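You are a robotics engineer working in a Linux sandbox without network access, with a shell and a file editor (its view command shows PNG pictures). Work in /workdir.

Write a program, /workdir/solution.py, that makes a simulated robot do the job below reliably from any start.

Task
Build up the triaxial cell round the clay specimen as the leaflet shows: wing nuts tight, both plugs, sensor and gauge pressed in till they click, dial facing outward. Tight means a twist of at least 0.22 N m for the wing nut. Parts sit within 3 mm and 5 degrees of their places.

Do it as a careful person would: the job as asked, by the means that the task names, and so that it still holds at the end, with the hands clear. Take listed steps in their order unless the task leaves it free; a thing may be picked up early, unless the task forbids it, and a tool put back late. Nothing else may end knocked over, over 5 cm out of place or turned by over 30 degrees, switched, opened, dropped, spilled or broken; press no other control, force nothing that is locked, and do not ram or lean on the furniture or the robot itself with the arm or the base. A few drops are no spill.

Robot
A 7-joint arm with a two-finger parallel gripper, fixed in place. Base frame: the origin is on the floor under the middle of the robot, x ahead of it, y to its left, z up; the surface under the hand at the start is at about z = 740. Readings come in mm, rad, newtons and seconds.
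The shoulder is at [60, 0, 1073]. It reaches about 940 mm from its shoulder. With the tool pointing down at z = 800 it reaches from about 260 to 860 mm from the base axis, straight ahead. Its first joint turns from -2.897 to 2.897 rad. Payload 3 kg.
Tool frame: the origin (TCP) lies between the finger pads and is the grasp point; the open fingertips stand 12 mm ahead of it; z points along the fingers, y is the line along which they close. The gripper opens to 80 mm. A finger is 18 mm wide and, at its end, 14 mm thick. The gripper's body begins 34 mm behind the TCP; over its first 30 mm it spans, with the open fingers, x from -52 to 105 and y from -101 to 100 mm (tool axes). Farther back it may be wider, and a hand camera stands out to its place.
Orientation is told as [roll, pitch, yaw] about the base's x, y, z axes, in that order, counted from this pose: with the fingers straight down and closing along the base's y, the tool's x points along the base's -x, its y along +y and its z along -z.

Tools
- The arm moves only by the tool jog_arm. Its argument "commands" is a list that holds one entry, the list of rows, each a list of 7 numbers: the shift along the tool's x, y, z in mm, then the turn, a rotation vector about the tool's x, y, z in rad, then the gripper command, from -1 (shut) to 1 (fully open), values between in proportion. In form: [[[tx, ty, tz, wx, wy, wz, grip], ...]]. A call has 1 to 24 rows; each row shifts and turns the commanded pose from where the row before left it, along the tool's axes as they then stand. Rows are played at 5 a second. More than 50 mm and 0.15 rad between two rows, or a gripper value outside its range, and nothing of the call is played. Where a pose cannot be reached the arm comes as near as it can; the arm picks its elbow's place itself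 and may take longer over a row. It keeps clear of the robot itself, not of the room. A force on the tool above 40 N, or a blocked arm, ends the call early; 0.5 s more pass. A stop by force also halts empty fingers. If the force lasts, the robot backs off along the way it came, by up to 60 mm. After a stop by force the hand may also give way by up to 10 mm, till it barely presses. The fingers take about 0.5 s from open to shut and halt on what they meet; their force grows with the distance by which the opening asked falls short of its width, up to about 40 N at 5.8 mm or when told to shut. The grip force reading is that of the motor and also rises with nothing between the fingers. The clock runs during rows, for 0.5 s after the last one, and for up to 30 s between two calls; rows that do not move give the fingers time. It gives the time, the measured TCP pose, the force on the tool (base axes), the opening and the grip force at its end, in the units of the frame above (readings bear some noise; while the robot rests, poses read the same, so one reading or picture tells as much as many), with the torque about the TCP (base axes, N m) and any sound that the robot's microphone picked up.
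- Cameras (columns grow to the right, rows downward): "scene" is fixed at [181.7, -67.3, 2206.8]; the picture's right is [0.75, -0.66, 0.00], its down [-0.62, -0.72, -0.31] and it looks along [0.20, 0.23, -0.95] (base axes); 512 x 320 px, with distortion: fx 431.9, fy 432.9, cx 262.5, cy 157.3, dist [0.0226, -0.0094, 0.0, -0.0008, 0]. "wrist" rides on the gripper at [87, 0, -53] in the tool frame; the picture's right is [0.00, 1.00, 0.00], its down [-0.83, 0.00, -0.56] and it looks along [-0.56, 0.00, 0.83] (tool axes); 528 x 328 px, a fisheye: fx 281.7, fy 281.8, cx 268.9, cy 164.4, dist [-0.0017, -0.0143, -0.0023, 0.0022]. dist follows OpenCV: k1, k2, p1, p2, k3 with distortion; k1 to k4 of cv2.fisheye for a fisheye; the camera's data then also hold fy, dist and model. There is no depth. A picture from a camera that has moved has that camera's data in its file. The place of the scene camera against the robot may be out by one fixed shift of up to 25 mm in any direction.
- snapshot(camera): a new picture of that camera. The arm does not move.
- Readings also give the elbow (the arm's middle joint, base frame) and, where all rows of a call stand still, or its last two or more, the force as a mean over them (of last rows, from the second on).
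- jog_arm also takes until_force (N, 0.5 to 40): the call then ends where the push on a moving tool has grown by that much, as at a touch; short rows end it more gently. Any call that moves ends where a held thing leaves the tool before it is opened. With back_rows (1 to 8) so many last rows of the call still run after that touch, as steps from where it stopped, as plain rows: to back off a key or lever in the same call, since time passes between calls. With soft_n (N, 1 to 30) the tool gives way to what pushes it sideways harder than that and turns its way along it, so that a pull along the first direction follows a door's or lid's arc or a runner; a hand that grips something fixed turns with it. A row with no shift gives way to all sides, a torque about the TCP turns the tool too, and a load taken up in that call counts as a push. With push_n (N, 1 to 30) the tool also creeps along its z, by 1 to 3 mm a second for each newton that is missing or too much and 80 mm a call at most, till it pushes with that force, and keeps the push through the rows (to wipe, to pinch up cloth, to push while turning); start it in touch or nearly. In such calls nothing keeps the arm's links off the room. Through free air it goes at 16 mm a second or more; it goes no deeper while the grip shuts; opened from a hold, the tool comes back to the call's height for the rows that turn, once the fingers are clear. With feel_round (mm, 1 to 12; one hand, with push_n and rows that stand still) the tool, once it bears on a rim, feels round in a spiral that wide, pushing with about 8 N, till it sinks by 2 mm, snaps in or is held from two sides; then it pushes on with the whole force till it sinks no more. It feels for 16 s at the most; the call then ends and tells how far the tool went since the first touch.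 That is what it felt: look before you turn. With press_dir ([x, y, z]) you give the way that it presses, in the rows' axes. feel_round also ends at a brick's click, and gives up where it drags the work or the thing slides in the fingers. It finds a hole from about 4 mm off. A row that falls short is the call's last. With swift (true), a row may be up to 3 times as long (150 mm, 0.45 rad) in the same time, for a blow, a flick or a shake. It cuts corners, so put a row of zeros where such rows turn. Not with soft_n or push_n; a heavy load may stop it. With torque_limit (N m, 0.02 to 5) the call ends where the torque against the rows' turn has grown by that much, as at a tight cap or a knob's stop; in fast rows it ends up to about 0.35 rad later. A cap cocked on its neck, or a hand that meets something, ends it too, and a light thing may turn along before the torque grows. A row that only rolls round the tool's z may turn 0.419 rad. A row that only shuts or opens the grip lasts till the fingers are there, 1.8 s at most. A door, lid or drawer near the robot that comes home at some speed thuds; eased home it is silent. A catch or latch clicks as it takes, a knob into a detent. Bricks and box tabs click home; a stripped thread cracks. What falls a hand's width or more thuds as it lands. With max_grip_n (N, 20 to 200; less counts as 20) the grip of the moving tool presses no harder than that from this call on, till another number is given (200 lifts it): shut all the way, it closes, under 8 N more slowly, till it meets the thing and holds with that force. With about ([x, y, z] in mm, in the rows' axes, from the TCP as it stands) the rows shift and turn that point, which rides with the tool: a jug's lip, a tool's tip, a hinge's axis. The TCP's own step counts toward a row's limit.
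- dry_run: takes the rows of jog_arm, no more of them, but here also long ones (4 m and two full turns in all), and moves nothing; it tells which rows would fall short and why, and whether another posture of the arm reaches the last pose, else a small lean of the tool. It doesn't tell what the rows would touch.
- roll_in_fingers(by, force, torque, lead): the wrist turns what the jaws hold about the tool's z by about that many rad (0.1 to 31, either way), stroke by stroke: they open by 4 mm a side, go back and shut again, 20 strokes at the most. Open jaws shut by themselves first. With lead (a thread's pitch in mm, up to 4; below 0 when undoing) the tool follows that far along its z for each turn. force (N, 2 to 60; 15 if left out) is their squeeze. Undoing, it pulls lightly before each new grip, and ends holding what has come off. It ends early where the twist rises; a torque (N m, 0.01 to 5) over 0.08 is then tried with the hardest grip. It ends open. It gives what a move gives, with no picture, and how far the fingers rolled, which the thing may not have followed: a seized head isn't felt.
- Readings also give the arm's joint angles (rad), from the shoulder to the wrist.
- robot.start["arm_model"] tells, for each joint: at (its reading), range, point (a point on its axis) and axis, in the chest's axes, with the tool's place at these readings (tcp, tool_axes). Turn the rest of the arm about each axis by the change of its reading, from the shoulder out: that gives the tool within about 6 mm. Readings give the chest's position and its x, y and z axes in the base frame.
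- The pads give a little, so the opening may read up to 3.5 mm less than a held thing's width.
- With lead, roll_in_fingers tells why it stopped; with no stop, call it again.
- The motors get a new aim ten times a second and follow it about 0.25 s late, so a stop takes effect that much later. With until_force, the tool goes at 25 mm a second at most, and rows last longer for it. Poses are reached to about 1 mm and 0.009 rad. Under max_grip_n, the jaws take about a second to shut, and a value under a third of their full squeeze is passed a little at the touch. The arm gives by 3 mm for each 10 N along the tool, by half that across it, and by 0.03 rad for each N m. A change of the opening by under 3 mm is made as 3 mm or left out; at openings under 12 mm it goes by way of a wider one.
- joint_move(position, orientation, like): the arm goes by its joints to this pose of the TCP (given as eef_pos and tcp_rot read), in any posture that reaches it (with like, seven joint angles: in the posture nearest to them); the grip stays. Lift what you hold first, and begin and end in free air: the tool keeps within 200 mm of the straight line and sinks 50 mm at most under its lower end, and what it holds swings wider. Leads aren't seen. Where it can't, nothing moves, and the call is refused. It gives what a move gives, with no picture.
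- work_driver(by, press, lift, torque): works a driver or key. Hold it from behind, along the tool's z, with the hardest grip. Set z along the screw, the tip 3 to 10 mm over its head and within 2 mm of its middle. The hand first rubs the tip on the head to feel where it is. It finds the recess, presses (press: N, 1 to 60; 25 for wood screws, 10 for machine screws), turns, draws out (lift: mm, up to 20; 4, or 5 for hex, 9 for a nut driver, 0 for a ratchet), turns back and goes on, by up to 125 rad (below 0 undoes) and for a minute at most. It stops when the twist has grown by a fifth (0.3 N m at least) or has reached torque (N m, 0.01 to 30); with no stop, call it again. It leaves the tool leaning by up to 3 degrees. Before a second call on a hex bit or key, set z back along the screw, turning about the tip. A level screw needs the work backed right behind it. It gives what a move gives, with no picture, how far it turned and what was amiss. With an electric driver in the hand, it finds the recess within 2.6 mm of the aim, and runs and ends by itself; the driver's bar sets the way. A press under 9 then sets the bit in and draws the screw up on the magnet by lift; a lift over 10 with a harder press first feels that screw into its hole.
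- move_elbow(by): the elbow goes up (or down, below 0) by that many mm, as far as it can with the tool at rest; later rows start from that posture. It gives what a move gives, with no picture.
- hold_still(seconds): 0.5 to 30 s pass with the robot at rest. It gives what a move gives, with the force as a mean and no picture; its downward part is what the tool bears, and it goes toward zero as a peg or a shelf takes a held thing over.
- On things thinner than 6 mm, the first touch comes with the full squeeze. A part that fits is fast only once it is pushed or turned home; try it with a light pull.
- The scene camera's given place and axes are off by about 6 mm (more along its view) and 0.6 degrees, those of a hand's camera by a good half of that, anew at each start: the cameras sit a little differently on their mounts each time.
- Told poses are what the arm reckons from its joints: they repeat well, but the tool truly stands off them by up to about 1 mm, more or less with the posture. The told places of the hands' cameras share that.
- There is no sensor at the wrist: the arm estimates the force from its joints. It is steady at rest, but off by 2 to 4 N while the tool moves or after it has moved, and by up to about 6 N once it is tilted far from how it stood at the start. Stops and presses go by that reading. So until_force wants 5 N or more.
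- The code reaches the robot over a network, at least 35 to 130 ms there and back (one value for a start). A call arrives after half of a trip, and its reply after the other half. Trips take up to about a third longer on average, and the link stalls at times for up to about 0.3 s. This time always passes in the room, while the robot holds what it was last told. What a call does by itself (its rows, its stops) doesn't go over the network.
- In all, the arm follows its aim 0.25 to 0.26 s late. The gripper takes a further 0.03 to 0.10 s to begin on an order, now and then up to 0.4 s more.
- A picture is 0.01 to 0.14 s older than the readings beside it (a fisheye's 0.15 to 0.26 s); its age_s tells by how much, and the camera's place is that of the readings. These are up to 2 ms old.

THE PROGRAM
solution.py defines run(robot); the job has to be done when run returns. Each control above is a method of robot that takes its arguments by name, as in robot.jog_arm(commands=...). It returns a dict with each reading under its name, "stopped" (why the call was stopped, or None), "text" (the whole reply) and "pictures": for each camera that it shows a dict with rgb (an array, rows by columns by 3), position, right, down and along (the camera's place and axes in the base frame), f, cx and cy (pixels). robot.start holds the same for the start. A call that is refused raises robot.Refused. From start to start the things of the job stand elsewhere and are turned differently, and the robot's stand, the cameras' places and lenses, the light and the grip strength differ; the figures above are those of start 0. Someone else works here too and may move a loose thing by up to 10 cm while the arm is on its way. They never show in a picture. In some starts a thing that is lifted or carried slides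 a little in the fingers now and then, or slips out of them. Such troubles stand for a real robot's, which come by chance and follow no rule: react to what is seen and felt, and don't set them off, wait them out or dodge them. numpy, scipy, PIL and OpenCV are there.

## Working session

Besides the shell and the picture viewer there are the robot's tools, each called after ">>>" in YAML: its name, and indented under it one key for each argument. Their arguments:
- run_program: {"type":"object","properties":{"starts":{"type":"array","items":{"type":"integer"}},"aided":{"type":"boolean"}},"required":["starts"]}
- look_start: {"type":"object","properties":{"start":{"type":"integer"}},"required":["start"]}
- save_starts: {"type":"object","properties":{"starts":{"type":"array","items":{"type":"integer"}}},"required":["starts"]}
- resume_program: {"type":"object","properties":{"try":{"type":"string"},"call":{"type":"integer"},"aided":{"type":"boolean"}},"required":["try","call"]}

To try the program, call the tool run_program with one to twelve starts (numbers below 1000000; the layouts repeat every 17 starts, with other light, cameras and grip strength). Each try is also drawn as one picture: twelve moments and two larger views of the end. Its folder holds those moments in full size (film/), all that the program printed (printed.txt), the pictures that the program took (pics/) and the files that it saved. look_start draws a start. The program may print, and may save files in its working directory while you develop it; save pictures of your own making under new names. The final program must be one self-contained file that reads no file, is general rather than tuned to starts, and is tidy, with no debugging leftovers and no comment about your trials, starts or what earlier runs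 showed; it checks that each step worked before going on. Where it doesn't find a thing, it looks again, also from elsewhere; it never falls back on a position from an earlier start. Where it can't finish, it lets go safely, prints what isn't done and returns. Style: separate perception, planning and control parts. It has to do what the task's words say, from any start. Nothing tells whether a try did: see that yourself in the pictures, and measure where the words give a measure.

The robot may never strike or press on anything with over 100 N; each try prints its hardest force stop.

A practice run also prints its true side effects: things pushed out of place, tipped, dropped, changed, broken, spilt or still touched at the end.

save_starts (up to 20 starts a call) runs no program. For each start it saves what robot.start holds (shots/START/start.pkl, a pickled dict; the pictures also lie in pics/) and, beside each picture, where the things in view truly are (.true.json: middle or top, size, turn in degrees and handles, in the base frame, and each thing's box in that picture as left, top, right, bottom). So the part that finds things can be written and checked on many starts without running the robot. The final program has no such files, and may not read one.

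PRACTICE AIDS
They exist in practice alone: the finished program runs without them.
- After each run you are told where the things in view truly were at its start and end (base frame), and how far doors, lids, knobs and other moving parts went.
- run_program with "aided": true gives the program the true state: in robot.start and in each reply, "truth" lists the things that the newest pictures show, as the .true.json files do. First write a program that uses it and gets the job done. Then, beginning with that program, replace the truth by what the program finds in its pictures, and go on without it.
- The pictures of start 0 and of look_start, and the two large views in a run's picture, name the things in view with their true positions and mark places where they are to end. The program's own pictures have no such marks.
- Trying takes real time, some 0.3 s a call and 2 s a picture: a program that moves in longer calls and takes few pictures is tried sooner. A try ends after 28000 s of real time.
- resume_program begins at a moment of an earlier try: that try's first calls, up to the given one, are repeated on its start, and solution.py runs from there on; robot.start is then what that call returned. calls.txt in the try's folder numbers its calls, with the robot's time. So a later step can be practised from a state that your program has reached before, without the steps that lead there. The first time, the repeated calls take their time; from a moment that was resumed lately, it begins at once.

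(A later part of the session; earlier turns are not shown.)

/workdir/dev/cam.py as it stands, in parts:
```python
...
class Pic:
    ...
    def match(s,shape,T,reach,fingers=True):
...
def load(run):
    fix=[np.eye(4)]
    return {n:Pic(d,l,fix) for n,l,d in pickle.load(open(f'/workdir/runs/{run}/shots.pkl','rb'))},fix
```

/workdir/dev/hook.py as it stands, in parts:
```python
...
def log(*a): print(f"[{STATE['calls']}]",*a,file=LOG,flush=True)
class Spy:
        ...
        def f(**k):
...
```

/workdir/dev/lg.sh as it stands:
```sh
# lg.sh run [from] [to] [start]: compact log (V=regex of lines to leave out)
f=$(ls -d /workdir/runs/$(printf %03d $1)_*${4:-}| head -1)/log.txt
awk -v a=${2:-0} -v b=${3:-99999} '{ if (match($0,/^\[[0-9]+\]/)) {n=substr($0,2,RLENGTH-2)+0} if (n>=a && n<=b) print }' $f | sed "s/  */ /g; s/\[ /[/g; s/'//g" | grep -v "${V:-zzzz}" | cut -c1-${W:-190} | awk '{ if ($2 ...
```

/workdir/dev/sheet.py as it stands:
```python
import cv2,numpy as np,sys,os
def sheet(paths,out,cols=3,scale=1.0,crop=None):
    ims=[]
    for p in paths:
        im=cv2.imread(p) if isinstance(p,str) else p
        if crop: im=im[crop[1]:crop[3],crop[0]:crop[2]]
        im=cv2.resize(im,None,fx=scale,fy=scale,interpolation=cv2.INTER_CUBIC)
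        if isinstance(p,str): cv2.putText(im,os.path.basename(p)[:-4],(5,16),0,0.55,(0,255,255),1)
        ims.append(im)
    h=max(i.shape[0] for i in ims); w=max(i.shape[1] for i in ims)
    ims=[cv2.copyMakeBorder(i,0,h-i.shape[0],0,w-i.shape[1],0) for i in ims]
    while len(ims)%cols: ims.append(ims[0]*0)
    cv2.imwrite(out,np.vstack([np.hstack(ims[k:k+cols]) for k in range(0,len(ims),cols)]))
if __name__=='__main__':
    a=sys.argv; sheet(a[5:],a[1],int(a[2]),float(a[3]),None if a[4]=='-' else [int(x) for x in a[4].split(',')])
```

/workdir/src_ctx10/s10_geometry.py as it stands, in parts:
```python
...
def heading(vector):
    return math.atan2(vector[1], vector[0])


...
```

>>> run_program:
  starts: [68,70,72,76,77,79,80,81,83]
  aided: true

```text
start 68: the program ran to its end; ended at 2434 s after 1450 calls; force stops 0; side effects: none; picture: runs/039_start68/film.png
truly, at the start (base frame, mm): cell base middle [525.0, 409.0, 837.0], turned -48.0 degrees; red sealing ring middle [258.0, 420.0, 759.0], turned -30.0 degrees; porous disc middle [128.0, 454.0, 760.0], turned -30.0 degrees; clay specimen middle [702.0, 251.0, 778.0], turned 102.0 degrees; porous disc middle [163.0, 516.0, 760.0], turned -30.0 degrees; brass loading cap middle [358.0, 318.0, 750.0], turned -173.0 degrees; steel ball middle [513.0, 168.0, 747.0], turned -83.0 degrees; clear cell wall middle [420.0, 577.0, 812.0], turned -26.0 degrees; blue cell head middle [232.0, 705.0, 763.0], turned -21.0 degrees; loading ram middle [298.0, 259.0, 778.0], turned 156.0 degrees; wing nut middle [481.0, 99.0, 749.0], turned 35.0 degrees; wing nut middle [878.0, 74.0, 749.0], turned -13.0 degrees; wing nut middle [758.0, -42.0, 749.0], turned 4.0 degrees; wing nut middle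 [801.0, 122.0, 749.0], turned -176.0 degrees; yellow vent plug middle [362.0, 158.0, 748.0], turned -82.0 degrees; blue pressure sensor middle [579.0, 265.0, 751.0], turned -142.0 degrees
truly, at the end (base frame, mm): cell base middle [525.0, 408.0, 837.0], turned -48.0 degrees; red sealing ring middle [545.0, 426.0, 764.0], turned -48.0 degrees; clear cell wall middle [544.0, 427.0, 839.0], turned -42.0 degrees; blue cell head middle [545.0, 427.0, 929.0], turned -48.0 degrees; loading ram middle [545.0, 427.0, 947.0], turned 157.0 degrees; wing nut middle [548.0, 501.0, 936.0], turned 11.0 degrees; wing nut middle [541.0, 351.0, 936.0], turned 7.0 degrees; wing nut middle [469.0, 429.0, 936.0], turned 64.0 degrees; wing nut middle [619.0, 422.0, 936.0], turned 150.0 degrees; yellow vent plug middle [517.0, 402.0, 929.0], turned -153.0 degrees; blue pressure sensor middle [422.0, 389.0, 798.0], turned 114.0 degrees; pressure gauge middle [459.0, 348.0, 806.0], turned -48.0 degrees; red blanking plug middle [496.0, 307.0, 785.0], turned -72.0 degrees; ribbed parts board middle [210.0, 447.0, 748.0], turned -30.0 degrees; ball holder middle [599.0, 111.0, 748.0], turned -45.0 degrees
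555  nut is not where it was; 1121 there is no way there; undone [] calls 1450 pics 188 cpu 327 mb 339 t 2434.0

start 70: the program ran to its end; ended at 2420 s after 1426 calls; force stops 0; side effects: none; picture: runs/039_start70/film.png
truly, at the start (base frame, mm): cell base middle [491.0, 288.0, 837.0], turned -41.0 degrees; red sealing ring middle [260.0, 319.0, 759.0], turned -36.0 degrees; porous disc middle [134.0, 367.0, 760.0], turned -36.0 degrees; clay specimen middle [585.0, -114.0, 778.0], turned 13.0 degrees; porous disc middle [177.0, 425.0, 760.0], turned -36.0 degrees; brass loading cap middle [807.0, -45.0, 750.0], turned 11.0 degrees; clear cell wall middle [374.0, 498.0, 812.0], turned -92.0 degrees; blue cell head middle [202.0, 621.0, 763.0], turned 30.0 degrees; loading ram middle [661.0, 217.0, 778.0], turned -136.0 degrees; wing nut middle [483.0, 2.0, 749.0], turned 24.0 degrees; wing nut middle [426.0, 82.0, 749.0], turned -113.0 degrees; wing nut middle [745.0, -179.0, 749.0], turned -140.0 degrees; wing nut middle [682.0, -78.0, 749.0], turned -73.0 degrees; yellow vent plug middle [583.0, -18.0, 748.0], turned -12.0 degrees; blue pressure sensor middle [596.0, 112.0, 751.0], turned 119.0 degrees; pressure gauge middle [530.0, -37.0, 751.0], turned 24.0 degrees
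truly, at the end (base frame, mm): cell base middle [491.0, 288.0, 837.0], turned -41.0 degrees; red sealing ring middle [508.0, 307.0, 764.0], turned -107.0 degrees; clay specimen middle [508.0, 308.0, 835.0], turned 82.0 degrees; clear cell wall middle [509.0, 307.0, 839.0], turned -116.0 degrees; blue cell head middle [508.0, 308.0, 929.0], turned -41.0 degrees; loading ram middle [509.0, 308.0, 947.0], turned 33.0 degrees; wing nut middle [514.0, 233.0, 936.0], turned -127.0 degrees; wing nut middle [583.0, 313.0, 936.0], turned -135.0 degrees; wing nut middle [433.0, 301.0, 936.0], turned 80.0 degrees; wing nut middle [502.0, 382.0, 936.0], turned 85.0 degrees; yellow vent plug middle [484.0, 280.0, 929.0], turned -90.0 degrees; blue pressure sensor middle [391.0, 255.0, 798.0], turned 160.0 degrees; pressure gauge middle [433.0, 219.0, 806.0], turned -41.0 degrees; red blanking plug middle [474.0, 183.0, 785.0], turned -60.0 degrees; ribbed parts board middle [216.0, 352.0, 748.0], turned -36.0 degrees; ball holder middle [599.0, 40.0, 748.0], turned -45.0 degrees
213 ipped out of the fingers; 290 ipped out of the fingers; 1172 vent plug does not go in; undone [] calls 1426 pics 179 cpu 262 mb 337 t 2419.2

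start 72: the program ran to its end; ended at 2387 s after 1373 calls; force stops 0; side effects: none; picture: runs/039_start72/film.png
truly, at the start (base frame, mm): cell base middle [474.0, 356.0, 837.0], turned 104.0 degrees; red sealing ring middle [218.0, 411.0, 759.0], turned -46.0 degrees; porous disc middle [102.0, 479.0, 760.0], turned -46.0 degrees; clay specimen middle [704.0, 282.0, 778.0], turned -156.0 degrees; porous disc middle [154.0, 529.0, 760.0], turned -46.0 degrees; brass loading cap middle [360.0, 199.0, 750.0], turned 19.0 degrees; steel ball middle [713.0, -88.0, 747.0], turned 140.0 degrees; clear cell wall middle [331.0, 518.0, 812.0], turned -52.0 degrees; blue cell head middle [363.0, 715.0, 763.0], turned 23.0 degrees; loading ram middle [909.0, 43.0, 778.0], turned 177.0 degrees; wing nut middle [550.0, 79.0, 749.0], turned 105.0 degrees; wing nut middle [538.0, 182.0, 749.0], turned -141.0 degrees; wing nut middle [815.0, -67.0, 749.0], turned -1.0 degrees; wing nut middle [855.0, 76.0, 749.0], turned 121.0 degrees; yellow vent plug middle [453.0, 53.0, 748.0], turned -174.0 degrees; blue pressure sensor middle [745.0, 153.0, 751.0], turned 125.0 degrees
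truly, at the end (base frame, mm): cell base middle [474.0, 356.0, 837.0], turned 104.0 degrees; red sealing ring middle [448.0, 349.0, 764.0], turned -33.0 degrees; clear cell wall middle [450.0, 350.0, 839.0], turned -40.0 degrees; blue cell head middle [449.0, 350.0, 929.0], turned 104.0 degrees; loading ram middle [449.0, 350.0, 947.0], turned 39.0 degrees; wing nut middle [488.0, 414.0, 936.0], turned -70.0 degrees; wing nut middle [385.0, 389.0, 936.0], turned 77.0 degrees; wing nut middle [513.0, 311.0, 936.0], turned 42.0 degrees; wing nut middle [409.0, 286.0, 936.0], turned -77.0 degrees; yellow vent plug middle [485.0, 359.0, 929.0], turned 44.0 degrees; blue pressure sensor middle [574.0, 324.0, 798.0], turned -42.0 degrees; pressure gauge middle [561.0, 377.0, 806.0], turned 101.0 degrees; red blanking plug middle [548.0, 431.0, 785.0], turned -3.0 degrees; drilled parts block middle [682.0, 152.0, 752.0], turned -45.0 degrees; ball holder middle [610.0, 105.0, 748.0], turned -44.0 degrees; leaflet middle [921.0, 323.0, 873.0], turned -34.0 degrees
275  cap is not where it was; 1303 head is not where it was; undone [] calls 1373 pics 184 cpu 357 mb 348 t 2387.4

start 76: the program ran to its end; ended at 2396 s after 1363 calls; force stops 0; side effects: none; picture: runs/039_start76/film.png
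truly, at the start (base frame, mm): cell base middle [533.0, 392.0, 837.0], turned -45.0 degrees; red sealing ring middle [268.0, 430.0, 759.0], turned -53.0 degrees; porous disc middle [162.0, 513.0, 760.0], turned -53.0 degrees; clay specimen middle [785.0, -43.0, 778.0], turned -47.0 degrees; porous disc middle [219.0, 556.0, 760.0], turned -53.0 degrees; brass loading cap middle [543.0, 217.0, 750.0], turned -9.0 degrees; clear cell wall middle [609.0, 601.0, 812.0], turned 102.0 degrees; blue cell head middle [279.0, 732.0, 763.0], turned 57.0 degrees; loading ram middle [698.0, 65.0, 778.0], turned -149.0 degrees; wing nut middle [443.0, 247.0, 749.0], turned 64.0 degrees; wing nut middle [720.0, 324.0, 749.0], turned -86.0 degrees; wing nut middle [738.0, 42.0, 749.0], turned 36.0 degrees; wing nut middle [558.0, 98.0, 749.0], turned -27.0 degrees; yellow vent plug middle [659.0, 8.0, 748.0], turned -52.0 degrees; blue pressure sensor middle [622.0, -20.0, 751.0], turned -79.0 degrees; pressure gauge middle [641.0, 140.0, 758.0], turned -167.0 degrees
truly, at the end (base frame, mm): cell base middle [533.0, 392.0, 837.0], turned -45.0 degrees; red sealing ring middle [552.0, 410.0, 764.0], turned 126.0 degrees; clear cell wall middle [551.0, 410.0, 839.0], turned -78.0 degrees; blue cell head middle [552.0, 411.0, 929.0], turned -45.0 degrees; loading ram middle [553.0, 411.0, 947.0], turned -104.0 degrees; wing nut middle [627.0, 410.0, 936.0], turned 138.0 degrees; wing nut middle [551.0, 335.0, 936.0], turned -173.0 degrees; wing nut middle [477.0, 411.0, 936.0], turned -141.0 degrees; wing nut middle [552.0, 485.0, 936.0], turned -179.0 degrees; yellow vent plug middle [526.0, 385.0, 929.0], turned -158.0 degrees; blue pressure sensor middle [430.0, 368.0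, 798.0], turned 123.0 degrees; pressure gauge middle [469.0, 329.0, 806.0], turned -46.0 degrees; red blanking plug middle [508.0, 290.0, 785.0], turned -60.0 degrees; ribbed parts board middle [235.0, 474.0, 748.0], turned -53.0 degrees; ball holder middle [676.0, 152.0, 748.0], turned -33.0 degrees; drilled parts block middle [718.0, 187.0, 752.0], turned -45.0 degrees
715 gers did not get the nut; 761 gers did not get the nut; 809 gers did not get the nut; undone [] calls 1363 pics 182 cpu 475 mb 337 t 2395.5

start 77: the program ran to its end; ended at 2125 s after 1302 calls; force stops 0; side effects: none; picture: runs/039_start77/film.png
truly, at the start (base frame, mm): cell base middle [493.0, 437.0, 837.0], turned 124.0 degrees; red sealing ring middle [184.0, 507.0, 759.0], turned -42.0 degrees; porous disc middle [63.0, 566.0, 760.0], turned -42.0 degrees; clay specimen middle [735.0, -15.0, 778.0], turned 147.0 degrees; porous disc middle [111.0, 620.0, 760.0], turned -42.0 degrees; brass loading cap middle [549.0, 260.0, 750.0], turned 29.0 degrees; clear cell wall middle [476.0, 672.0, 812.0], turned 136.0 degrees; blue cell head middle [270.0, 768.0, 763.0], turned 61.0 degrees; loading ram middle [685.0, 403.0, 778.0], turned -7.0 degrees; wing nut middle [461.0, 206.0, 749.0], turned 61.0 degrees; wing nut middle [695.0, 115.0, 749.0], turned -29.0 degrees; wing nut middle [627.0, -2.0, 749.0], turned 54.0 degrees; wing nut middle [905.0, 121.0, 749.0], turned -166.0 degrees; yellow vent plug middle [559.0, 191.0, 748.0], turned 171.0 degrees; blue pressure sensor middle [737.0, 273.0, 751.0], turned -111.0 degrees; pressure gauge middle [603.0, 83.0, 751.0], turned -4.0 degrees
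truly, at the end (base frame, mm): cell base middle [492.0, 437.0, 837.0], turned 124.0 degrees; red sealing ring middle [471.0, 423.0, 764.0], turned -53.0 degrees; porous disc middle [471.0, 423.0, 793.0], turned -68.0 degrees; clay specimen middle [471.0, 422.0, 835.0], turned -161.0 degrees; clear cell wall middle [471.0, 422.0, 839.0], turned -55.0 degrees; blue cell head middle [471.0, 423.0, 929.0], turned 123.0 degrees; loading ram middle [471.0, 424.0, 947.0], turned 25.0 degrees; wing nut middle [544.0, 408.0, 936.0], turned 73.0 degrees; wing nut middle [486.0, 496.0, 936.0], turned 27.0 degrees; wing nut middle [397.0, 438.0, 936.0], turned -19.0 degrees; wing nut middle [456.0, 349.0, 936.0], turned -3.0 degrees; yellow vent plug middle [501.0, 444.0, 929.0], turned 17.0 degrees; blue pressure sensor middle [598.0, 441.0, 798.0], turned -23.0 degrees; pressure gauge middle [567.0, 487.0, 806.0], turned 124.0 degrees; red blanking plug middle [537.0, 533.0, 785.0], turned -35.0 degrees; drilled parts block middle [682.0, 223.0, 752.0], turned -45.0 degrees
undone [] calls 1302 pics 162 cpu 249 mb 337 t 2125.4

start 79: the program ran to its end; ended at 2466 s after 1386 calls; force stops 0; side effects: none; picture: runs/039_start79/film.png
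truly, at the start (base frame, mm): cell base middle [490.0, -96.0, 837.0], turned -105.0 degrees; red sealing ring middle [406.0, 135.0, 759.0], turned -79.0 degrees; porous disc middle [345.0, 255.0, 760.0], turned -79.0 degrees; clay specimen middle [315.0, -107.0, 778.0], turned 101.0 degrees; porous disc middle [416.0, 269.0, 760.0], turned -79.0 degrees; brass loading cap middle [343.0, -351.0, 750.0], turned -69.0 degrees; steel ball middle [599.0, -435.0, 747.0], turned 69.0 degrees; clear cell wall middle [571.0, 111.0, 812.0], turned -36.0 degrees; blue cell head middle [639.0, 314.0, 763.0], turned -7.0 degrees; loading ram middle [418.0, -288.0, 778.0], turned -5.0 degrees; wing nut middle [550.0, -374.0, 749.0], turned -122.0 degrees; wing nut middle [605.0, -321.0, 749.0], turned -94.0 degrees; wing nut middle [340.0, -427.0, 749.0], turned 80.0 degrees; wing nut middle [595.0, -567.0, 749.0], turned -154.0 degrees; yellow vent plug middle [446.0, -478.0, 748.0], turned 81.0 degrees; blue pressure sensor middle [401.0, -567.0, 751.0], turned -109.0 degrees
truly, at the end (base frame, mm): cell base middle [490.0, -96.0, 837.0], turned -105.0 degrees; red sealing ring middle [516.0, -103.0, 764.0], turned 146.0 degrees; clear cell wall middle [515.0, -103.0, 839.0], turned 160.0 degrees; blue cell head middle [516.0, -103.0, 929.0], turned -105.0 degrees; loading ram middle [515.0, -103.0, 947.0], turned -137.0 degrees; wing nut middle [581.0, -66.0, 936.0], turned 172.0 degrees; wing nut middle [552.0, -168.0, 936.0], turned -70.0 degrees; wing nut middle [450.0, -140.0, 936.0], turned -116.0 degrees; yellow vent plug middle [480.0, -93.0, 929.0], turned -170.0 degrees; blue pressure sensor middle [418.0, -19.0, 798.0], turned 74.0 degrees; pressure gauge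 middle [404.0, -72.0, 806.0], turned -108.0 degrees; red blanking plug middle [389.0, -125.0, 785.0], turned -119.0 degrees; ribbed parts board middle [395.0, 189.0, 748.0], turned -79.0 degrees; ball holder middle [402.0, -345.0, 748.0], turned -90.0 degrees
305 the fingers at the gauge; 332 the fingers at the gauge; 380  nut is not where it was; undone [] calls 1386 pics 184 cpu 449 mb 345 t 2465.8

start 80: the program ran to its end; ended at 2367 s after 1439 calls; force stops 1, the hardest at 40 N; side effects: none; picture: runs/039_start80/film.png
truly, at the start (base frame, mm): cell base middle [546.0, -153.0, 837.0], turned 2.0 degrees; red sealing ring middle [348.0, 52.0, 759.0], turned -97.0 degrees; porous disc middle [327.0, 186.0, 760.0], turned -97.0 degrees; clay specimen middle [378.0, -514.0, 778.0], turned 60.0 degrees; porous disc middle [399.0, 177.0, 760.0], turned -97.0 degrees; brass loading cap middle [464.0, -675.0, 750.0], turned 131.0 degrees; steel ball middle [407.0, -676.0, 747.0], turned 98.0 degrees; clear cell wall middle [506.0, 41.0, 812.0], turned -3.0 degrees; blue cell head middle [610.0, 200.0, 763.0], turned -66.0 degrees; loading ram middle [327.0, -649.0, 778.0], turned 50.0 degrees; wing nut middle [315.0, -147.0, 749.0], turned 101.0 degrees; wing nut middle [358.0, -254.0, 749.0], turned 109.0 degrees; wing nut middle [569.0, -373.0, 749.0], turned -87.0 degrees; wing nut middle [319.0, -347.0, 749.0], turned 153.0 degrees; yellow vent plug middle [401.0, -353.0, 748.0], turned -76.0 degrees; blue pressure sensor middle [430.0, -598.0, 751.0], turned -81.0 degrees
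truly, at the end (base frame, mm): cell base middle [546.0, -153.0, 837.0], turned 2.0 degrees; red sealing ring middle [545.0, -127.0, 764.0], turned 100.0 degrees; clear cell wall middle [545.0, -127.0, 839.0], turned -5.0 degrees; blue cell head middle [545.0, -126.0, 929.0], turned 1.0 degrees; loading ram middle [545.0, -126.0, 947.0], turned -84.0 degrees; wing nut middle [491.0, -75.0, 936.0], turned 92.0 degrees; wing nut middle [600.0, -178.0, 936.0], turned -51.0 degrees; wing nut middle [494.0, -181.0, 936.0], turned 164.0 degrees; wing nut middle [597.0, -72.0, 936.0], turned -98.0 degrees; yellow vent plug middle [546.0, -163.0, 929.0], turned -160.0 degrees; blue pressure sensor middle [493.0, -244.0, 798.0], turned -147.0 degrees; pressure gauge middle [548.0, -243.0, 806.0], turned 2.0 degrees; red blanking plug middle [603.0, -241.0, 785.0], turned -43.0 degrees; ball holder middle [402.0, -445.0, 748.0], turned -90.0 degrees; drilled parts block middle [490.0, -475.0, 752.0], turned -90.0 degrees; leaflet middle [757.0, -532.0, 873.0], turned -75.0 degrees
1081 vent plug does not go in; undone [] calls 1439 pics 168 cpu 246 mb 345 t 2366.6

start 81: the program ran to its end; ended at 2012 s after 1160 calls; force stops 0; side effects: none; picture: runs/039_start81/film.png
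truly, at the start (base frame, mm): cell base middle [397.0, 402.0, 837.0], turned -46.0 degrees; red sealing ring middle [159.0, 434.0, 759.0], turned -36.0 degrees; porous disc middle [33.0, 480.0, 760.0], turned -36.0 degrees; clay specimen middle [645.0, 231.0, 778.0], turned -134.0 degrees; porous disc middle [74.0, 538.0, 760.0], turned -36.0 degrees; brass loading cap middle [215.0, 289.0, 750.0], turned -118.0 degrees; steel ball middle [327.0, 153.0, 747.0], turned 178.0 degrees; clear cell wall middle [272.0, 554.0, 812.0], turned -87.0 degrees; blue cell head middle [175.0, 784.0, 763.0], turned -82.0 degrees; loading ram middle [486.0, 299.0, 778.0], turned -24.0 degrees; wing nut middle [609.0, 279.0, 749.0], turned -92.0 degrees; wing nut middle [453.0, 90.0, 749.0], turned -3.0 degrees; wing nut middle [527.0, 107.0, 749.0], turned -14.0 degrees; wing nut middle [609.0, -49.0, 749.0], turned -88.0 degrees; yellow vent plug middle [361.0, 119.0, 748.0], turned -42.0 degrees; blue pressure sensor middle [563.0, 36.0, 751.0], turned 164.0 degrees
truly, at the end (base frame, mm): cell base middle [396.0, 402.0, 837.0], turned -46.0 degrees; red sealing ring middle [415.0, 420.0, 764.0], turned -82.0 degrees; clear cell wall middle [416.0, 419.0, 839.0], turned -98.0 degrees; blue cell head middle [415.0, 420.0, 929.0], turned -47.0 degrees; loading ram middle [414.0, 420.0, 947.0], turned -149.0 degrees; wing nut middle [414.0, 345.0, 936.0], turned 168.0 degrees; wing nut middle [490.0, 418.0, 936.0], turned 76.0 degrees; wing nut middle [417.0, 495.0, 936.0], turned 109.0 degrees; wing nut middle [340.0, 421.0, 936.0], turned 18.0 degrees; yellow vent plug middle [388.0, 395.0, 929.0], turned -91.0 degrees; blue pressure sensor middle [293.0, 379.0, 798.0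], turned 149.0 degrees; pressure gauge middle [331.0, 340.0, 806.0], turned -46.0 degrees; red blanking plug middle [370.0, 300.0, 785.0], turned -45.0 degrees; ribbed parts board middle [115.0, 466.0, 748.0], turned -36.0 degrees; ball holder middle [493.0, 146.0, 748.0], turned -45.0 degrees; drilled parts block middle [576.0, 187.0, 752.0], turned -45.0 degrees
undone [] calls 1160 pics 142 cpu 235 mb 336 t 2011.5

start 83: the program ran to its end; ended at 2215 s after 1366 calls; force stops 0; side effects: none; picture: runs/039_start83/film.png
truly, at the start (base frame, mm): cell base middle [520.0, 436.0, 837.0], turned 153.0 degrees; red sealing ring middle [212.0, 493.0, 759.0], turned -51.0 degrees; porous disc middle [102.0, 572.0, 760.0], turned -51.0 degrees; clay specimen middle [766.0, -96.0, 778.0], turned 176.0 degrees; porous disc middle [158.0, 617.0, 760.0], turned -51.0 degrees; brass loading cap middle [297.0, 303.0, 750.0], turned -125.0 degrees; clear cell wall middle [365.0, 577.0, 812.0], turned -39.0 degrees; blue cell head middle [233.0, 711.0, 763.0], turned 41.0 degrees; loading ram middle [864.0, 70.0, 778.0], turned 36.0 degrees; wing nut middle [430.0, 257.0, 749.0], turned -25.0 degrees; wing nut middle [694.0, 248.0, 749.0], turned -16.0 degrees; wing nut middle [652.0, -37.0, 749.0], turned -175.0 degrees; wing nut middle [547.0, 64.0, 749.0], turned -57.0 degrees; yellow vent plug middle [689.0, 193.0, 748.0], turned -79.0 degrees; blue pressure sensor middle [757.0, -2.0, 751.0], turned 50.0 degrees; pressure gauge middle [817.0, -18.0, 751.0], turned -172.0 degrees
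truly, at the end (base frame, mm): cell base middle [520.0, 436.0, 837.0], turned 153.0 degrees; red sealing ring middle [508.0, 412.0, 764.0], turned 163.0 degrees; porous disc middle [508.0, 413.0, 793.0], turned 162.0 degrees; clay specimen middle [508.0, 414.0, 835.0], turned -28.0 degrees; clear cell wall middle [509.0, 413.0, 839.0], turned -48.0 degrees; blue cell head middle [508.0, 413.0, 929.0], turned 153.0 degrees; loading ram middle [508.0, 413.0, 947.0], turned -101.0 degrees; wing nut middle [531.0, 341.0, 936.0], turned 17.0 degrees; wing nut middle [437.0, 390.0, 936.0], turned 156.0 degrees; wing nut middle [580.0, 435.0, 936.0], turned 85.0 degrees; wing nut middle [485.0, 484.0, 936.0], turned 22.0 degrees; yellow vent plug middle [525.0, 446.0, 929.0], turned 41.0 degrees; blue pressure sensor middle [610.0, 490.0, 798.0], turned -57.0 degrees; pressure gauge middle [562.0, 516.0, 806.0], turned 156.0 degrees; red blanking plug middle [513.0, 541.0, 785.0], turned 157.0 degrees; leaflet middle [869.0, 262.0, 873.0], turned -45.0 degrees
868  nut is not where it was; 1222 the gauge does not go in; undone [] calls 1366 pics 170 cpu 250 mb 341 t 2215.1
```

```bash
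cd /workdir
for d in runs/039_*; do echo $d; grep -c 'heard' $d/log.txt; grep 'TROUBLE\|TIGHT\|ASIDE\|LOOK ROUND\|LOSE\|SEEK\|found\|SLID' $d/log.txt | cut -c1-130 | tr '\n' ';' | sed 's/  */ /g' | cut -c1-1500; echo; done
```

```text
runs/039_start68
4
[330] ASIDE red plug;[555] TROUBLE pick the nut is not where it was;[555] LOSE nut [757. -40. 749.5];[556] SEEK LOST nut [757. -40. 740.];[585] found [ 724.4 -107.6 748.2] 1.29 TB [-1.4 -0.4 -0.2] t119 y20;[991] TIGHT True;[1030] TIGHT True;[1066] TIGHT True;[1103] TIGHT True;[1121] TROUBLE place there is no way there;[1135] LOOK ROUND [517.2 401.8 916.4];

runs/039_start70
4
[213] TROUBLE pick the part slipped out of the fingers;[213] LOSE specimen [ 585.2 -114.3 777.9];[214] SEEK LOST specimen [ 585.3 -114.4 740. ];[243] found [ 590. -114.5 777.9] 1.77 TB [-0. 0.5 0.1] t0 y15;[290] TROUBLE place the part slipped out of the fingers;[290] LOSE disc [134.1 367.1 760.5];[291] SEEK LOST disc [318.6 388.3 740. ];[320] found [300.2 392.5 743.5] 1.89 TB [-0.2 0.5 -0.5] t0 y-16;[508] in hand nut SLID [-1.8 -0. -0.5] -3.5 nominal TB [-0.9 -1.2 1.1] t25 y-31 fit TB [-0. 0.3 -0.5] t25 y-31;[948] TIGHT True;[992] TIGHT True;[1026] TIGHT True;[1062] TIGHT True;[1172] TROUBLE place the vent plug does not go in;[1186] LOOK ROUND [484.4 279.8 916.3];

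runs/039_start72
4
[275] TROUBLE pick the cap is not where it was;[275] LOSE cap [361.2 199.8 750. ];[276] SEEK LOST cap [361.2 199.8 740. ];[305] found [417.1 162.3 750. ] 1.66 TB [-1.1 -0.3 -0. ] t0 y16;[619] in hand nut SLID [-0.8 0.2 -3.2] 14.8 nominal TB [0.5 1. 3.4] t17 y-65 fit TB [-0.7 0.4 0.7] t17 y-65;[881] in hand nut SLID [ 1.6 -0.3 -1.3] -15.2 nominal TB [-0.5 -0. 2. ] t14 y-24 fit TB [-0.2 -0.4 0.1] t14 y-24;[1015] TIGHT True;[1046] TIGHT True;[1078] TIGHT True;[1104] TIGHT True;[1222] in hand gauge SLID [-0. -0. -0.] 0.0 nominal TB [ 0.7 1.6 -0.5] t1 y-150 fit TB [ 0.5 1.5 -0.5] t1 y-150;[1303] TROUBLE place the head is not where it was;[1318] LOOK ROUND [574.6 322.6 767. ];

runs/039_start76
4
[715] TROUBLE pick the fingers did not get the nut;[715] LOSE nut [719.6 323.9 749.5];[716] SEEK LOST nut [719.6 323.9 740. ];[745] found [718.2 314. 748.5] 1.38 TB [-1.2 -1. 0.5] t90 y-62;[761] TROUBLE pick the fingers did not get the nut;[761] LOSE nut [717.3 313.2 749.3];[762] SEEK LOST nut [717.3 313.2 740. ];[791] found [683.9 308.5 750.7] 1.44 TB [ 0.1 -0.5 -1.7] t90 y61;[809] TROUBLE pick the fingers did not get the nut;[809] LOSE nut [684.1 307.9 749.5];[810] SEEK LOST nut [684.1 307.9 740. ];[839] found [693. 308.9 749.5] 1.35 TB [-0. 0.1 -0.5] t90 y130;[1012] TIGHT True;[1048] TIGHT True;[1081] TIGHT True;[1112] TIGHT True;[1280] in hand gauge SLID [-0. 0. -0.] -0.0 nominal TB [ 1.3 -0.4 -1.5] t2 y-153 fit TB [ 1.5 -0.3 -1.5] t2 y-153;[1314] in hand gauge SLID [0. 0.1 0. ] 0.0 nominal TB [ 1. -2.3 -0.2] t11 y-45 fit TB [-0.9 -0.4 -0.5] t11 y-45;

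runs/039_start77
4
[866] TIGHT True;[902] TIGHT True;[946] TIGHT True;[978] TIGHT True;[1117] in hand red plug SLID [-0.6 0. 2.3] 0.0 nominal fit ;

runs/039_start79
4
[283] ASIDE nut;[283] ASIDE gauge;[305] TROUBLE pick something is in the way of the fingers at the gauge;[306] LOOK ROUND [ 315.3 -372.3 752.4];[332] TROUBLE pick something is in the way of the fingers at the gauge;[333] LOOK ROUND [ 315.4 -374.3 752.4];[346] ASIDE nut;[346] ASIDE gauge;[375] ASIDE nut;[380] TROUBLE pick the nut is not where it was;[380] LOSE nut [ 348. -347.7 748.2];[381] SEEK LOST nut [ 348. -347.7 740. ];[410] found [ 346.1 -430.1 749.5] 1.32 TB [-0.1 -0.9 -0.5] t90 y84;[726] in hand nut SLID [-0.9 0. 0.1] 8.8 nominal TB [-0.3 -0.8 0.8] t20 y-88 fit TB [ 0.3 -0.6 1. ] t20 y-88;[1063] TIGHT True;[1097] TIGHT True;[1130] TIGHT True;[1164] TIGHT True;

runs/039_start80
4
[887] TIGHT True;[925] TIGHT True;[963] TIGHT True;[1002] TIGHT True;[1081] TROUBLE place the vent plug does not go in;[1096] LOOK ROUND [ 545.3 -162.3 915.9];

runs/039_start81
4
[853] TIGHT True;[889] TIGHT True;[927] TIGHT True;[966] TIGHT True;

runs/039_start83
4
[249] in hand disc SLID [ 0. -0. 2.] 0.0 nominal TB [-0.1 0.2 -3.2] t0 y164 fit TB [-0.1 0.2 -1.2] t0 y164;[863] TIGHT True;[868] TROUBLE tighten_nut the nut is not where it was;[869] LOOK ROUND [579.2 433.6 936.5];[916] TIGHT True;[952] TIGHT True;[986] TIGHT True;[1165] in hand gauge SLID [0. 0. 0.] -0.0 nominal TB [-0.2 -0.4 -0.4] t0 y-137 fit TB [-1.7 -1.8 -0.5] t0 y-137;[1222] TROUBLE place the gauge does not go in;[1227] in hand gauge SLID [ 0. -0. 0.] 0.0 nominal TB [-1.5 -1.1 0.1] t90 y179 fit TB [ 0.8 -1. 0.1] t90 y179;[1230] in hand gauge SLID [ 0. -0. 1.6] 0.0 nominal TB [-0. -1.1 -0.1] t90 y-175 fit TB [ 0.2 -0.4 1.3] t90 y-175;[1236] LOOK ROUND [706.9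 116.8 753. ];
```

View /workdir/runs/039_start72/film.png

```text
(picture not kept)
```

```bash
cd /workdir; for s in 68 70 72 76 77 79 80 81 83; do echo "== $s"; grep 'in hand gauge\|PICK gauge' runs/039_start$s/log.txt | tail -3 | sed 's/  */ /g' | cut -c1-140; done; V='zzz' N=30 W=170 bash dev/lg.sh 39 1105 1200 70; V='zzz' N=30 W=170 bash dev/lg.sh 39 1020 1125 80
```

```text
== 68
[1358] PICK gauge [666.1 148. 792.3] cost 12 tilt 16 16 -> press base w 50.0 True 61.0
[1378] in hand gauge TB [-0.4 -0.7 -0.2] t0 y-48
[1381] in hand gauge TB [-0.6 -0.6 -0.5] t0 y-48
== 70
[1334] PICK gauge [530.4 -37.3 751. ] cost 19 tilt 40 50 -> press base w 50.0 True 61.0
[1353] in hand gauge TB [-0.2 -0. -0.7] t0 y-40
[1356] in hand gauge TB [-0.5 0.2 -1.2] t0 y-40
== 72
[1226] PICK gauge [720.4 112.6 792.3] cost 13 tilt 16 16 -> press base w 50.0 True 61.0
[1247] in hand gauge 
[1250] in hand gauge TB [-1.1 0.7 -0.5] t0 y101
== 76
[1294] PICK gauge [765.2 152.4 792.3] cost 13 tilt 16 16 -> press base w 50.0 True 61.0
[1314] in hand gauge SLID [0. 0.1 0. ] 0.0 nominal TB [ 1. -2.3 -0.2] t11 y-45 fit TB [-0.9 -0.4 -0.5] t11 y-45
[1317] in hand gauge TB [-0.4 -0.6 -0.3] t2 y-45
== 77
[1198] PICK gauge [763.4 142.6 792.3] cost 13 tilt 16 16 -> press base w 50.0 True 61.0
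[1218] in hand gauge TB [ 1.8 0.6 -1. ] t0 y123
[1221] in hand gauge TB [ 1.4 0.3 -0.4] t0 y123
== 79
[1319] PICK gauge [ 490.8 -489.4 792.3] cost 29 tilt 24 24 -> press base w 50.0 True 61.0
[1340] in hand gauge TB [ 1.1 -1.1 -1.7] t0 y-107
[1343] in hand gauge TB [ 1. -1. -1.3] t0 y-107
== 80
[1329] PICK gauge [ 491. -588.8 792.3] cost 13 tilt 16 16 -> press base w 50.0 True 61.0
[1350] in hand gauge 
[1353] in hand gauge 
== 81
[1094] PICK gauge [615.3 148.5 792.3] cost 16 tilt 16 16 -> press base w 50.0 True 61.0
[1120] in hand gauge TB [-0.3 0.3 -0.5] t0 y-46
[1123] in hand gauge TB [ 0.1 -0.4 -0.5] t0 y-46
== 83
[1276] PICK gauge [706.4 117.4 792.3] cost 19 tilt 16 16 -> press base w 50.0 True 61.0
[1297] in hand gauge TB [ 0.1 0.5 -0.3] t0 y157
[1300] in hand gauge TB [ 0.7 0.9 -0.7] t0 y157
 | L-0.3 [-0.30.7]
[1107] picked True 14.6
[1112] in hand vent plug TB [-0.2 -0.2 0.4] t1 y-77
[1112] confirm head 0.5 moved [0.1 0.5 -0. ] 0.003 TB [-0.6 -0.4 -0.3] t0 y-41
[1115] in hand vent plug TB [0. -0.5 1.3] t1 y-77
[1115] confirm head 0.87 moved [-0. 0. -0.] 0.0 TB [-0.6 -0.4 -0.3] t0 y-41 | L6.8 [0.4-0.3] | L7.0 [-0.3-0.7] | L6.8 [-0.2-0.4] | L6.7 [0.5-0.4] | L7.0 [0.2-0.2] | L6.8 [-0.2-0. | L6.9 [-0.30.4] | L7.4 [-0.4-0.2] | L7.6 [-0.-0.3] | L7.6 [0.5-0.4] | L7.2 [0.2-0.7] | L7.7 [-0.1-0.3] | L7.4 [-0.1-0.2] | L7.6 [0.2-0.2] | L7.4 [0.2-0.5] | L7.5 [0.4-0.4] | L7.4 [-0.20. | L7.3 [0.4-0.5] | L7.3 [-0.1-0.7]
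[1172] TROUBLE place the vent plug does not go in
[1172] PUT BACK
[1178] in hand vent plug TB [1.7 -0.2 0.1] t92 y-85
[1181] in hand vent plug TB [1.7 0.3 0.6] t92 y-85 | L0.1 [0.40.3]
[1186] LOOK ROUND [484.4 279.8 916.3]
[1199] confirm base 0.6 moved [-0.4 -1.4 -0. ] 0.001 TB [-0.3 0.7 0.8] t0 y-40
[1199] PICK vent plug [614.2 -139.1 748. ] cost 29 tilt 0 0 -> set None w 16.0 True 27.0

[1021] in hand vent plug TB [-0.1 -0.9 0.7] t0 y-120
[1021] confirm head 0.4 moved [0.8 0.5 0. ] 0.002 TB [-0.1 -1.2 0.1] t0 y1
[1024] in hand vent plug TB [0.2 -0.5 0. ] t0 y-120
[1024] confirm head 0.69 moved [0. 0. 0.] 0.0 TB [-0.1 -1.2 0.1] t0 y1 | L8.2 [0.5-0.3] | L7.8 [-0.3-0.3] | L8.1 [0.3-0.3] | L7.1 [0.2-0.4] | L7.9 [-0.1-0.5] | L7.8 [-0.20.1] | L8.0 [-0.20.4] | L8.7 [0.10.3] | L8.3 [-0.5-0.4] | L8.0 [0.-1.] | L8.6 [-0.4-0.2] | L8.5 [0.60. | L8.5 [0.40.3] | L8.5 [-0.10.3] | L8.2 [0.2-0.3] | L8.5 [-0.30.2] | L8.4 [-0.10. | L8.4 [0.3-0.1] | L8.4 [0.3-0.1]
[1081] TROUBLE place the vent plug does not go in
[1081] PUT BACK
[1087] in hand vent plug TB [-0.7 0.3 0.1] t92 y145
[1090] in hand vent plug TB [-0.1 0.2 0.6] t92 y148 | L-0.2 [0.3-1.1]
[1096] LOOK ROUND [545.3 -162.3 915.9]
[1109] PICK vent plug [401.2 -353.7 748. ] cost 29 tilt 0 0 -> set None w 16.0 True 27.0
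[1114] confirm vent plug 0.44 moved [-3. -1.7 -0. ] 0.006 TB [-0.3 0.3 -0. ] t90 y-166
[1117] confirm vent plug 0.72 moved [0.1 -0. -0. ] 0.007 TB [-0.3 0.4 -0. ] t90 y-166 | L0.5 [0.2-0.1]
[1123] picked True 14.8
```

```bash
cd /workdir; cat > dev/pr.py <<'E'
import glob,re,sys
for run in sorted(glob.glob('/workdir/runs/'+sys.argv[1])):
    L=open(run+'/log.txt').read().split('\n'); out=[]; cur=None
    for l in L:
        m=re.match(r'\[(\d+)\] PICK (.*?) \[.*-> (\w+) (\w+)',l)
        if m: cur=[m[2],m[3],m[4],[],False]; out.append(cur)
        elif cur and 'picked True' in l: cur[4]=True
        elif cur and cur[4] and ('SITS' in l or 'PUT BACK' in l or 'confirm nut' in l): cur=None
        elif cur and cur[4] and re.match(r'\[\d+\] L ',l): cur[3].append(float(l.split()[2]))
    print(run[-7:],' '.join(f"{k[:4]}{'R' if h=='rack' else ''}:{len(v)}" for k,w,h,v,ok in out if ok and w in('press','slide','screw')))
E
python3 dev/pr.py '03[789]_start??'; cat > dev/t4.py <<'E'
exec(open('/workdir/dev/lib.py').read())
for run in sorted(glob.glob('/workdir/runs/039_*')):
    cps=sorted(glob.glob(run+'/cp*.pkl'),key=lambda f:int(f.split('cp')[-1][:-4])); out=[]
    for cp in (cps[0],cps[8],cps[13],cps[-2]):
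        d=pickle.load(open(cp,'rb'))
        out.append(' '.join(f"{t['kind']} {math.degrees(heading(t['pose'][:3,0])):.1f}" for t in d['things'] if t['kind']=='base' or t['kind'] in('head',) and t['fitted']))
    print(run[-7:],' | '.join(out))
E
python3 dev/t4.py; python3 - <<'E'
import pickle,glob
d=pickle.load(open(sorted(glob.glob('/workdir/runs/039_start83/look*.pkl'))[-1],'rb'))
print(d['truth'][:3])
E
```

```text
start52 wall:1 head:2 nut:3 nut:3 nut:3 nut:3 vent:1 ram:2 red :19
start54 
start56 wall:1 head:2 nut:6 nut:3 nut:3 nut:3 vent:4 ram:0 ram:2 red :1 gaugR:1 gaug:1 sens:0 sens:2 sens:1
start57 wall:1 head:2 nut:3 nut:17
start58 wall:1 head:2 nut:3
start61 wall:1 head:2 nut:3 nut:3 nut:3 nut:3 vent:2 ram:2 red :2
start67 
start52 wall:1 head:2 nut:2 nut:2 nut:2 nut:2 vent:4 ram:2 red :1 gaugR:1 gaug:2 sens:5
start53 wall:1 head:2 nut:2 nut:5 nut:2
start59 wall:1 head:2 nut:2 nut:2 nut:2 nut:2 vent:5 ram:2 red :0 red :1 gaugR:8 gaug:2
start62 
start65 wall:1 head:2 nut:2 nut:2 nut:2 nut:2 vent:1 ram:2 red :2 gaugR:1 gaug:1 sens:1
start68 wall:2 head:2 nut:2 nut:2 nut:2 nut:2 vent:0 vent:1 ram:2 red :12 gaugR:1 gaug:1 sens:1
start70 wall:2 head:2 nut:2 nut:2 nut:2 nut:2 vent:19 vent:2 ram:2 red :5 gaug:1 sens:1
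start72 wall:2 head:2 nut:2 nut:2 nut:2 nut:2 vent:1 ram:2 red :1 gaugR:1 gaug:1 sens:0 sens:3
start76 wall:2 head:2 nut:2 nut:2 nut:2 nut:2 vent:1 ram:2 red :5 gaugR:1 gaug:4 sens:1
start77 wall:2 head:2 nut:2 nut:2 nut:2 nut:2 vent:1 ram:2 red R:1 red :6 gaugR:1 gaug:5 sens:4
start79 wall:2 head:2 nut:2 nut:2 nut:2 nut:2 vent:1 ram:2 red :1 gaugR:1 gaug:3 sens:1
start80 wall:2 head:2 nut:2 nut:2 nut:2 nut:2 vent:19 vent:1 ram:2 red R:1 red :6 gaugR:1 gaug:17 sens:1
start81 wall:2 head:2 nut:2 nut:2 nut:2 nut:2 vent:1 ram:2 red :4 gaugR:1 gaug:1 sens:1
start83 wall:2 head:2 nut:2 nut:2 nut:2 nut:2 vent:2 ram:2 red :1 gaugR:19 gaugR:1 gaug:1 sensR:1 sens:1
start68 base -47.6 | base -47.4 head -47.4 | base -47.3 head -47.3 | base -47.8 head -47.8
start70 base -40.6 | base -40.6 head -40.6 | base -40.5 head -40.5 | base -40.5 head -40.5
start72 base 103.6 | base 103.8 head 103.8 | base 104.0 head 104.0 | base 103.5 head 103.5
start76 base -45.2 | base -45.0 head -45.0 | base -45.3 head -45.3 | base -45.5 head -45.5
start77 base 123.6 | base 123.6 head 123.6 | base 123.7 head 123.7 | base 123.8 head 123.8
start79 base -105.4 | base -105.3 head -105.3 | base -105.1 head -105.1 | base -105.2 head -105.2
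start80 base 1.7 | base 1.6 head 1.6 | base 1.4 head 1.4 | base 1.6 head 1.6
start81 base -46.1 | base -46.3 head -46.3 | base -46.2 head -46.2 | base -46.3 head -46.3
start83 base 152.7 | base 153.3 head 153.3 | base 152.8 head 152.8 | base 152.6 head 152.6
[{'name': 'cell base', 'centre': [520.0, 436.0, 837.0], 'size': [176.0, 228.0, 193.0], 'yaw': 153.0, 'tilt': 0, 'foot_top_z': [740.0, 933.0]}, {'name': 'red sealing ring', 'centre': [508.0, 412.0, 764.0], 'size': [114.0, 114.0, 5.0], 'yaw': 163.0, 'tilt': 0, 'foot_top_z': [762.0, 767.0]}, {'name': 'porous disc', 'centre': [508.0, 413.0, 793.0], 'size': [38.0, 38.0, 7.0], 'yaw': 162.0, 'tilt': 0, 'foot_top_z': [790.0, 797.0]}]
```

```bash
cd /workdir; V='zzz' N=40 W=150 bash dev/lg.sh 39 1140 1312 83;  V='zzz' N=30 W=150 bash dev/lg.sh 39 1195 1262 72
```

```text
[1140] jog_ until_force=16.0 [508.4 545.3 794.9] F [-0.9, -1.0, 2.0] w 18.8 [stopped in row 6: touch]
[1141] jog_ until_force=26.0 [508.4 545.1 793.4] F [0.5, -0.7, 0.6] w 18.8 [heard: snap, stopped in row 10: touch]
[1143] SITS True [-0. -0. 0.]
[1143] CHECKPOINT red plug t 1902.9 cpu 226
[1143] PICK gauge [817.7 -17.3 751. ] cost 36 tilt 30 64 -> slide rack w 50.0 True 61.0
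[1148] confirm gauge 0.29 moved [-0.9 0.5 -0. ] 0.02 TB [-0.5 -1.4 0. ] t90 y-172
[1151] confirm gauge 0.41 moved [0.3 -0.1 -0. ] 0.006 TB [-0.5 -1.2 0. ] t90 y-172 | L-0.5 [-0.2-0.
[1158] picked True 49.0
[1162] in hand gauge TB [0. 0.2 -0.4] t0 y-137
[1162] confirm rack 0.32 moved [-0.4 0.6 -0. ] 0.004 
[1165] in hand gauge SLID [0. 0. 0.] -0.0 nominal TB [-0.2 -0.4 -0.4] t0 y-137 fit TB [-1.7 -1.8 -0.5] t0 y-137
[1165] confirm rack 0.48 moved [-0.2 0.1 -0. ] 0.0  | L11.8 [-0.0.] | L11.4 [0.50.2] | L11.7 [0.30. | L11.6 [-0.30.5] | L11.8 [-0.20.3] | L11.8 [0.2-0.2] | L11.8 [0.30.1] | L11.4 [0.10.3] | L11.3 [0.-0.3] | L11.5 [0.20.2] | L11.6 [-0.0.3] | L11.7 [-0.-0.1] | L11.7 [0.3-0.2] | L11.7 [-0.10.2] | L11.7 [0.10.2] | L12.0 [0.50.1] | L11.7 [-0.6-0.2] | L11.7 [0.0.5] | L11.6 [0.3-0.1]
[1222] TROUBLE place the gauge does not go in
[1222] PUT BACK
[1227] in hand gauge SLID [0. -0. 0.] 0.0 nominal TB [-1.5 -1.1 0.1] t90 y179 fit TB [0.8 -1. 0.1] t90 y179
[1230] in hand gauge SLID [0. -0. 1.6] 0.0 nominal TB [-0. -1.1 -0.1] t90 y-175 fit TB [0.2 -0.4 1.3] t90 y-175 | L-0.8 [0.2-0.
[1236] LOOK ROUND [706.9 116.8 753. ]
[1249] confirm leaflet 0.86 moved [-0.7 -0.3 -0. ] 0.0 
[1249] confirm rack 0.69 moved [0.8 -1. 0. ] 0.003 
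[1249] confirm holder 0.64 moved [-0.3 -0.3 0. ] 0.001 
[1249] confirm sensor 0.3 moved [-0.7 -0.3 0. ] 0.018 TB [-0.3 0.4 -0. ] t90 y50
[1249] PICK gauge [817.5 -16.8 751. ] cost 42 tilt 15 77 -> slide rack w 50.0 True 61.0
[1254] confirm gauge 0.4 moved [1.8 -0.4 -0. ] 0.023 TB [-0.4 0.2 0. ] t90 y-172
[1257] confirm gauge 0.57 moved [-0. 0.2 -0. ] 0.001 TB [-0.3 0.1 0. ] t90 y-172 | L0.4 [-0.30.7]
[1264] picked True 49.0
[1268] in hand gauge 
[1268] confirm rack 0.26 moved [-0.8 0.8 0. ] 0.001 
[1271] in hand gauge 
[1271] confirm rack 0.5 moved [0. 0.1 0. ] 0.001  | L-0.6 [0.5-0.
[1276] PICK gauge [706.4 117.4 792.3] cost 19 tilt 16 16 -> press base w 50.0 True 61.0
[1281] confirm gauge 0.24 moved [-0.4 -0.2 -0. ] 0.079 TB [0. -0.2 -1.3] t0 y-167
[1284] confirm gauge 0.41 moved [0. -0.3 -0. ] 0.004 TB [-0. 0.1 -1.3] t0 y-167 | L-0.7 [-0.20.3]
[1291] picked True 49.8
[1297] in hand gauge TB [0.1 0.5 -0.3] t0 y157
[1300] in hand gauge TB [0.7 0.9 -0.7] t0 y157
[1300] confirm base 0.45 moved [0.1 0.1 0. ] 0.001 TB [0.1 -0.2 0.8] t0 y153 | L1.7 [0.5-0.
[1303] jog_ until_force=16.0 [562.1 516.3 820.4] F [-2.7, -1.3, 2.8] w 49.8 [heard: snap, stopped in row 8: touch]
[1305] SITS True [-0. -0. 0.]
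[1305] CHECKPOINT gauge t 2123.3 cpu 244
 | L1.6 [0.40.
[1197] jog_ until_force=16.0 [555.1 429.8 797.6] F [0.5, -1.5, 5.2] w 18.9 [stopped in row 6: touch]
[1198] jog_ until_force=26.0 [554.7 430. 796.4] F [1.1, -3.7, 4.3] w 18.9 [heard: snap, stopped in row 9: touch]
[1200] SITS True [0. -0. -0.]
[1200] CHECKPOINT red plug t 2124.9 cpu 337
[1200] PICK gauge [633.4 43.3 751. ] cost 33 tilt 30 64 -> slide rack w 50.0 True 61.0
[1205] confirm gauge 0.25 moved [-1.6 4.8 -0. ] 0.096 TB [-0.8 -0.4 0. ] t90 y104
[1208] confirm gauge 0.42 moved [0.5 -0.5 -0. ] 0.011 TB [-1.2 -0.4 0. ] t90 y104 | L0.5 [-0.3-0.3]
[1215] picked True 48.9
[1219] in hand gauge TB [0.6 0.9 -1. ] t1 y-150
[1219] confirm rack 0.27 moved [-1.7 -0.4 -0. ] 0.003 
[1222] in hand gauge SLID [-0. -0. -0.] 0.0 nominal TB [0.7 1.6 -0.5] t1 y-150 fit TB [0.5 1.5 -0.5] t1 y-150
[1222] confirm rack 0.52 moved [-0.1 0. -0. ] 0.001  | L-0.1 [0.-0.5]
[1226] PICK gauge [720.4 112.6 792.3] cost 13 tilt 16 16 -> press base w 50.0 True 61.0
[1232] confirm gauge 0.28 moved [0.4 0.2 0. ] 0.032 TB [0.1 0.2 -1.3] t0 y-150
[1235] confirm gauge 0.46 moved [0.1 0. 0. ] 0.003 TB [0.1 0.2 -1.3] t0 y-150 | L-0.4 [0.6-0.4]
[1242] picked True 49.4
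[1247] in hand gauge 
[1250] in hand gauge TB [-1.1 0.7 -0.5] t0 y101
[1250] confirm base 0.41 moved [0.7 0.1 0. ] 0.002 TB [-0.3 0.9 0.7] t0 y104 | L1.1 [0.60.2]
[1253] jog_ until_force=16.0 [561.9 376.6 821.2] F [0.1, -1.4, 2.1] w 49.4 [stopped in row 7: touch]
[1254] jog_ until_force=26.0 [561.4 376.6 820.1] F [-1.0, -2.0, 1.6] w 49.4 [heard: snap, stopped in row 9: touch]
[1256] SITS True [0. 0. -0.]
[1256] CHECKPOINT gauge t 2219.5 cpu 346
[1256] PICK sensor [745.2 151.6 751. ] cost 31 tilt 0 0 -> set None w 63 False 74.0
[1261] confirm sensor 0.22 moved [0.4 -0.5 -0. ] 0.005 TB [-0.6 1.7 -0. ] t90 y125
```

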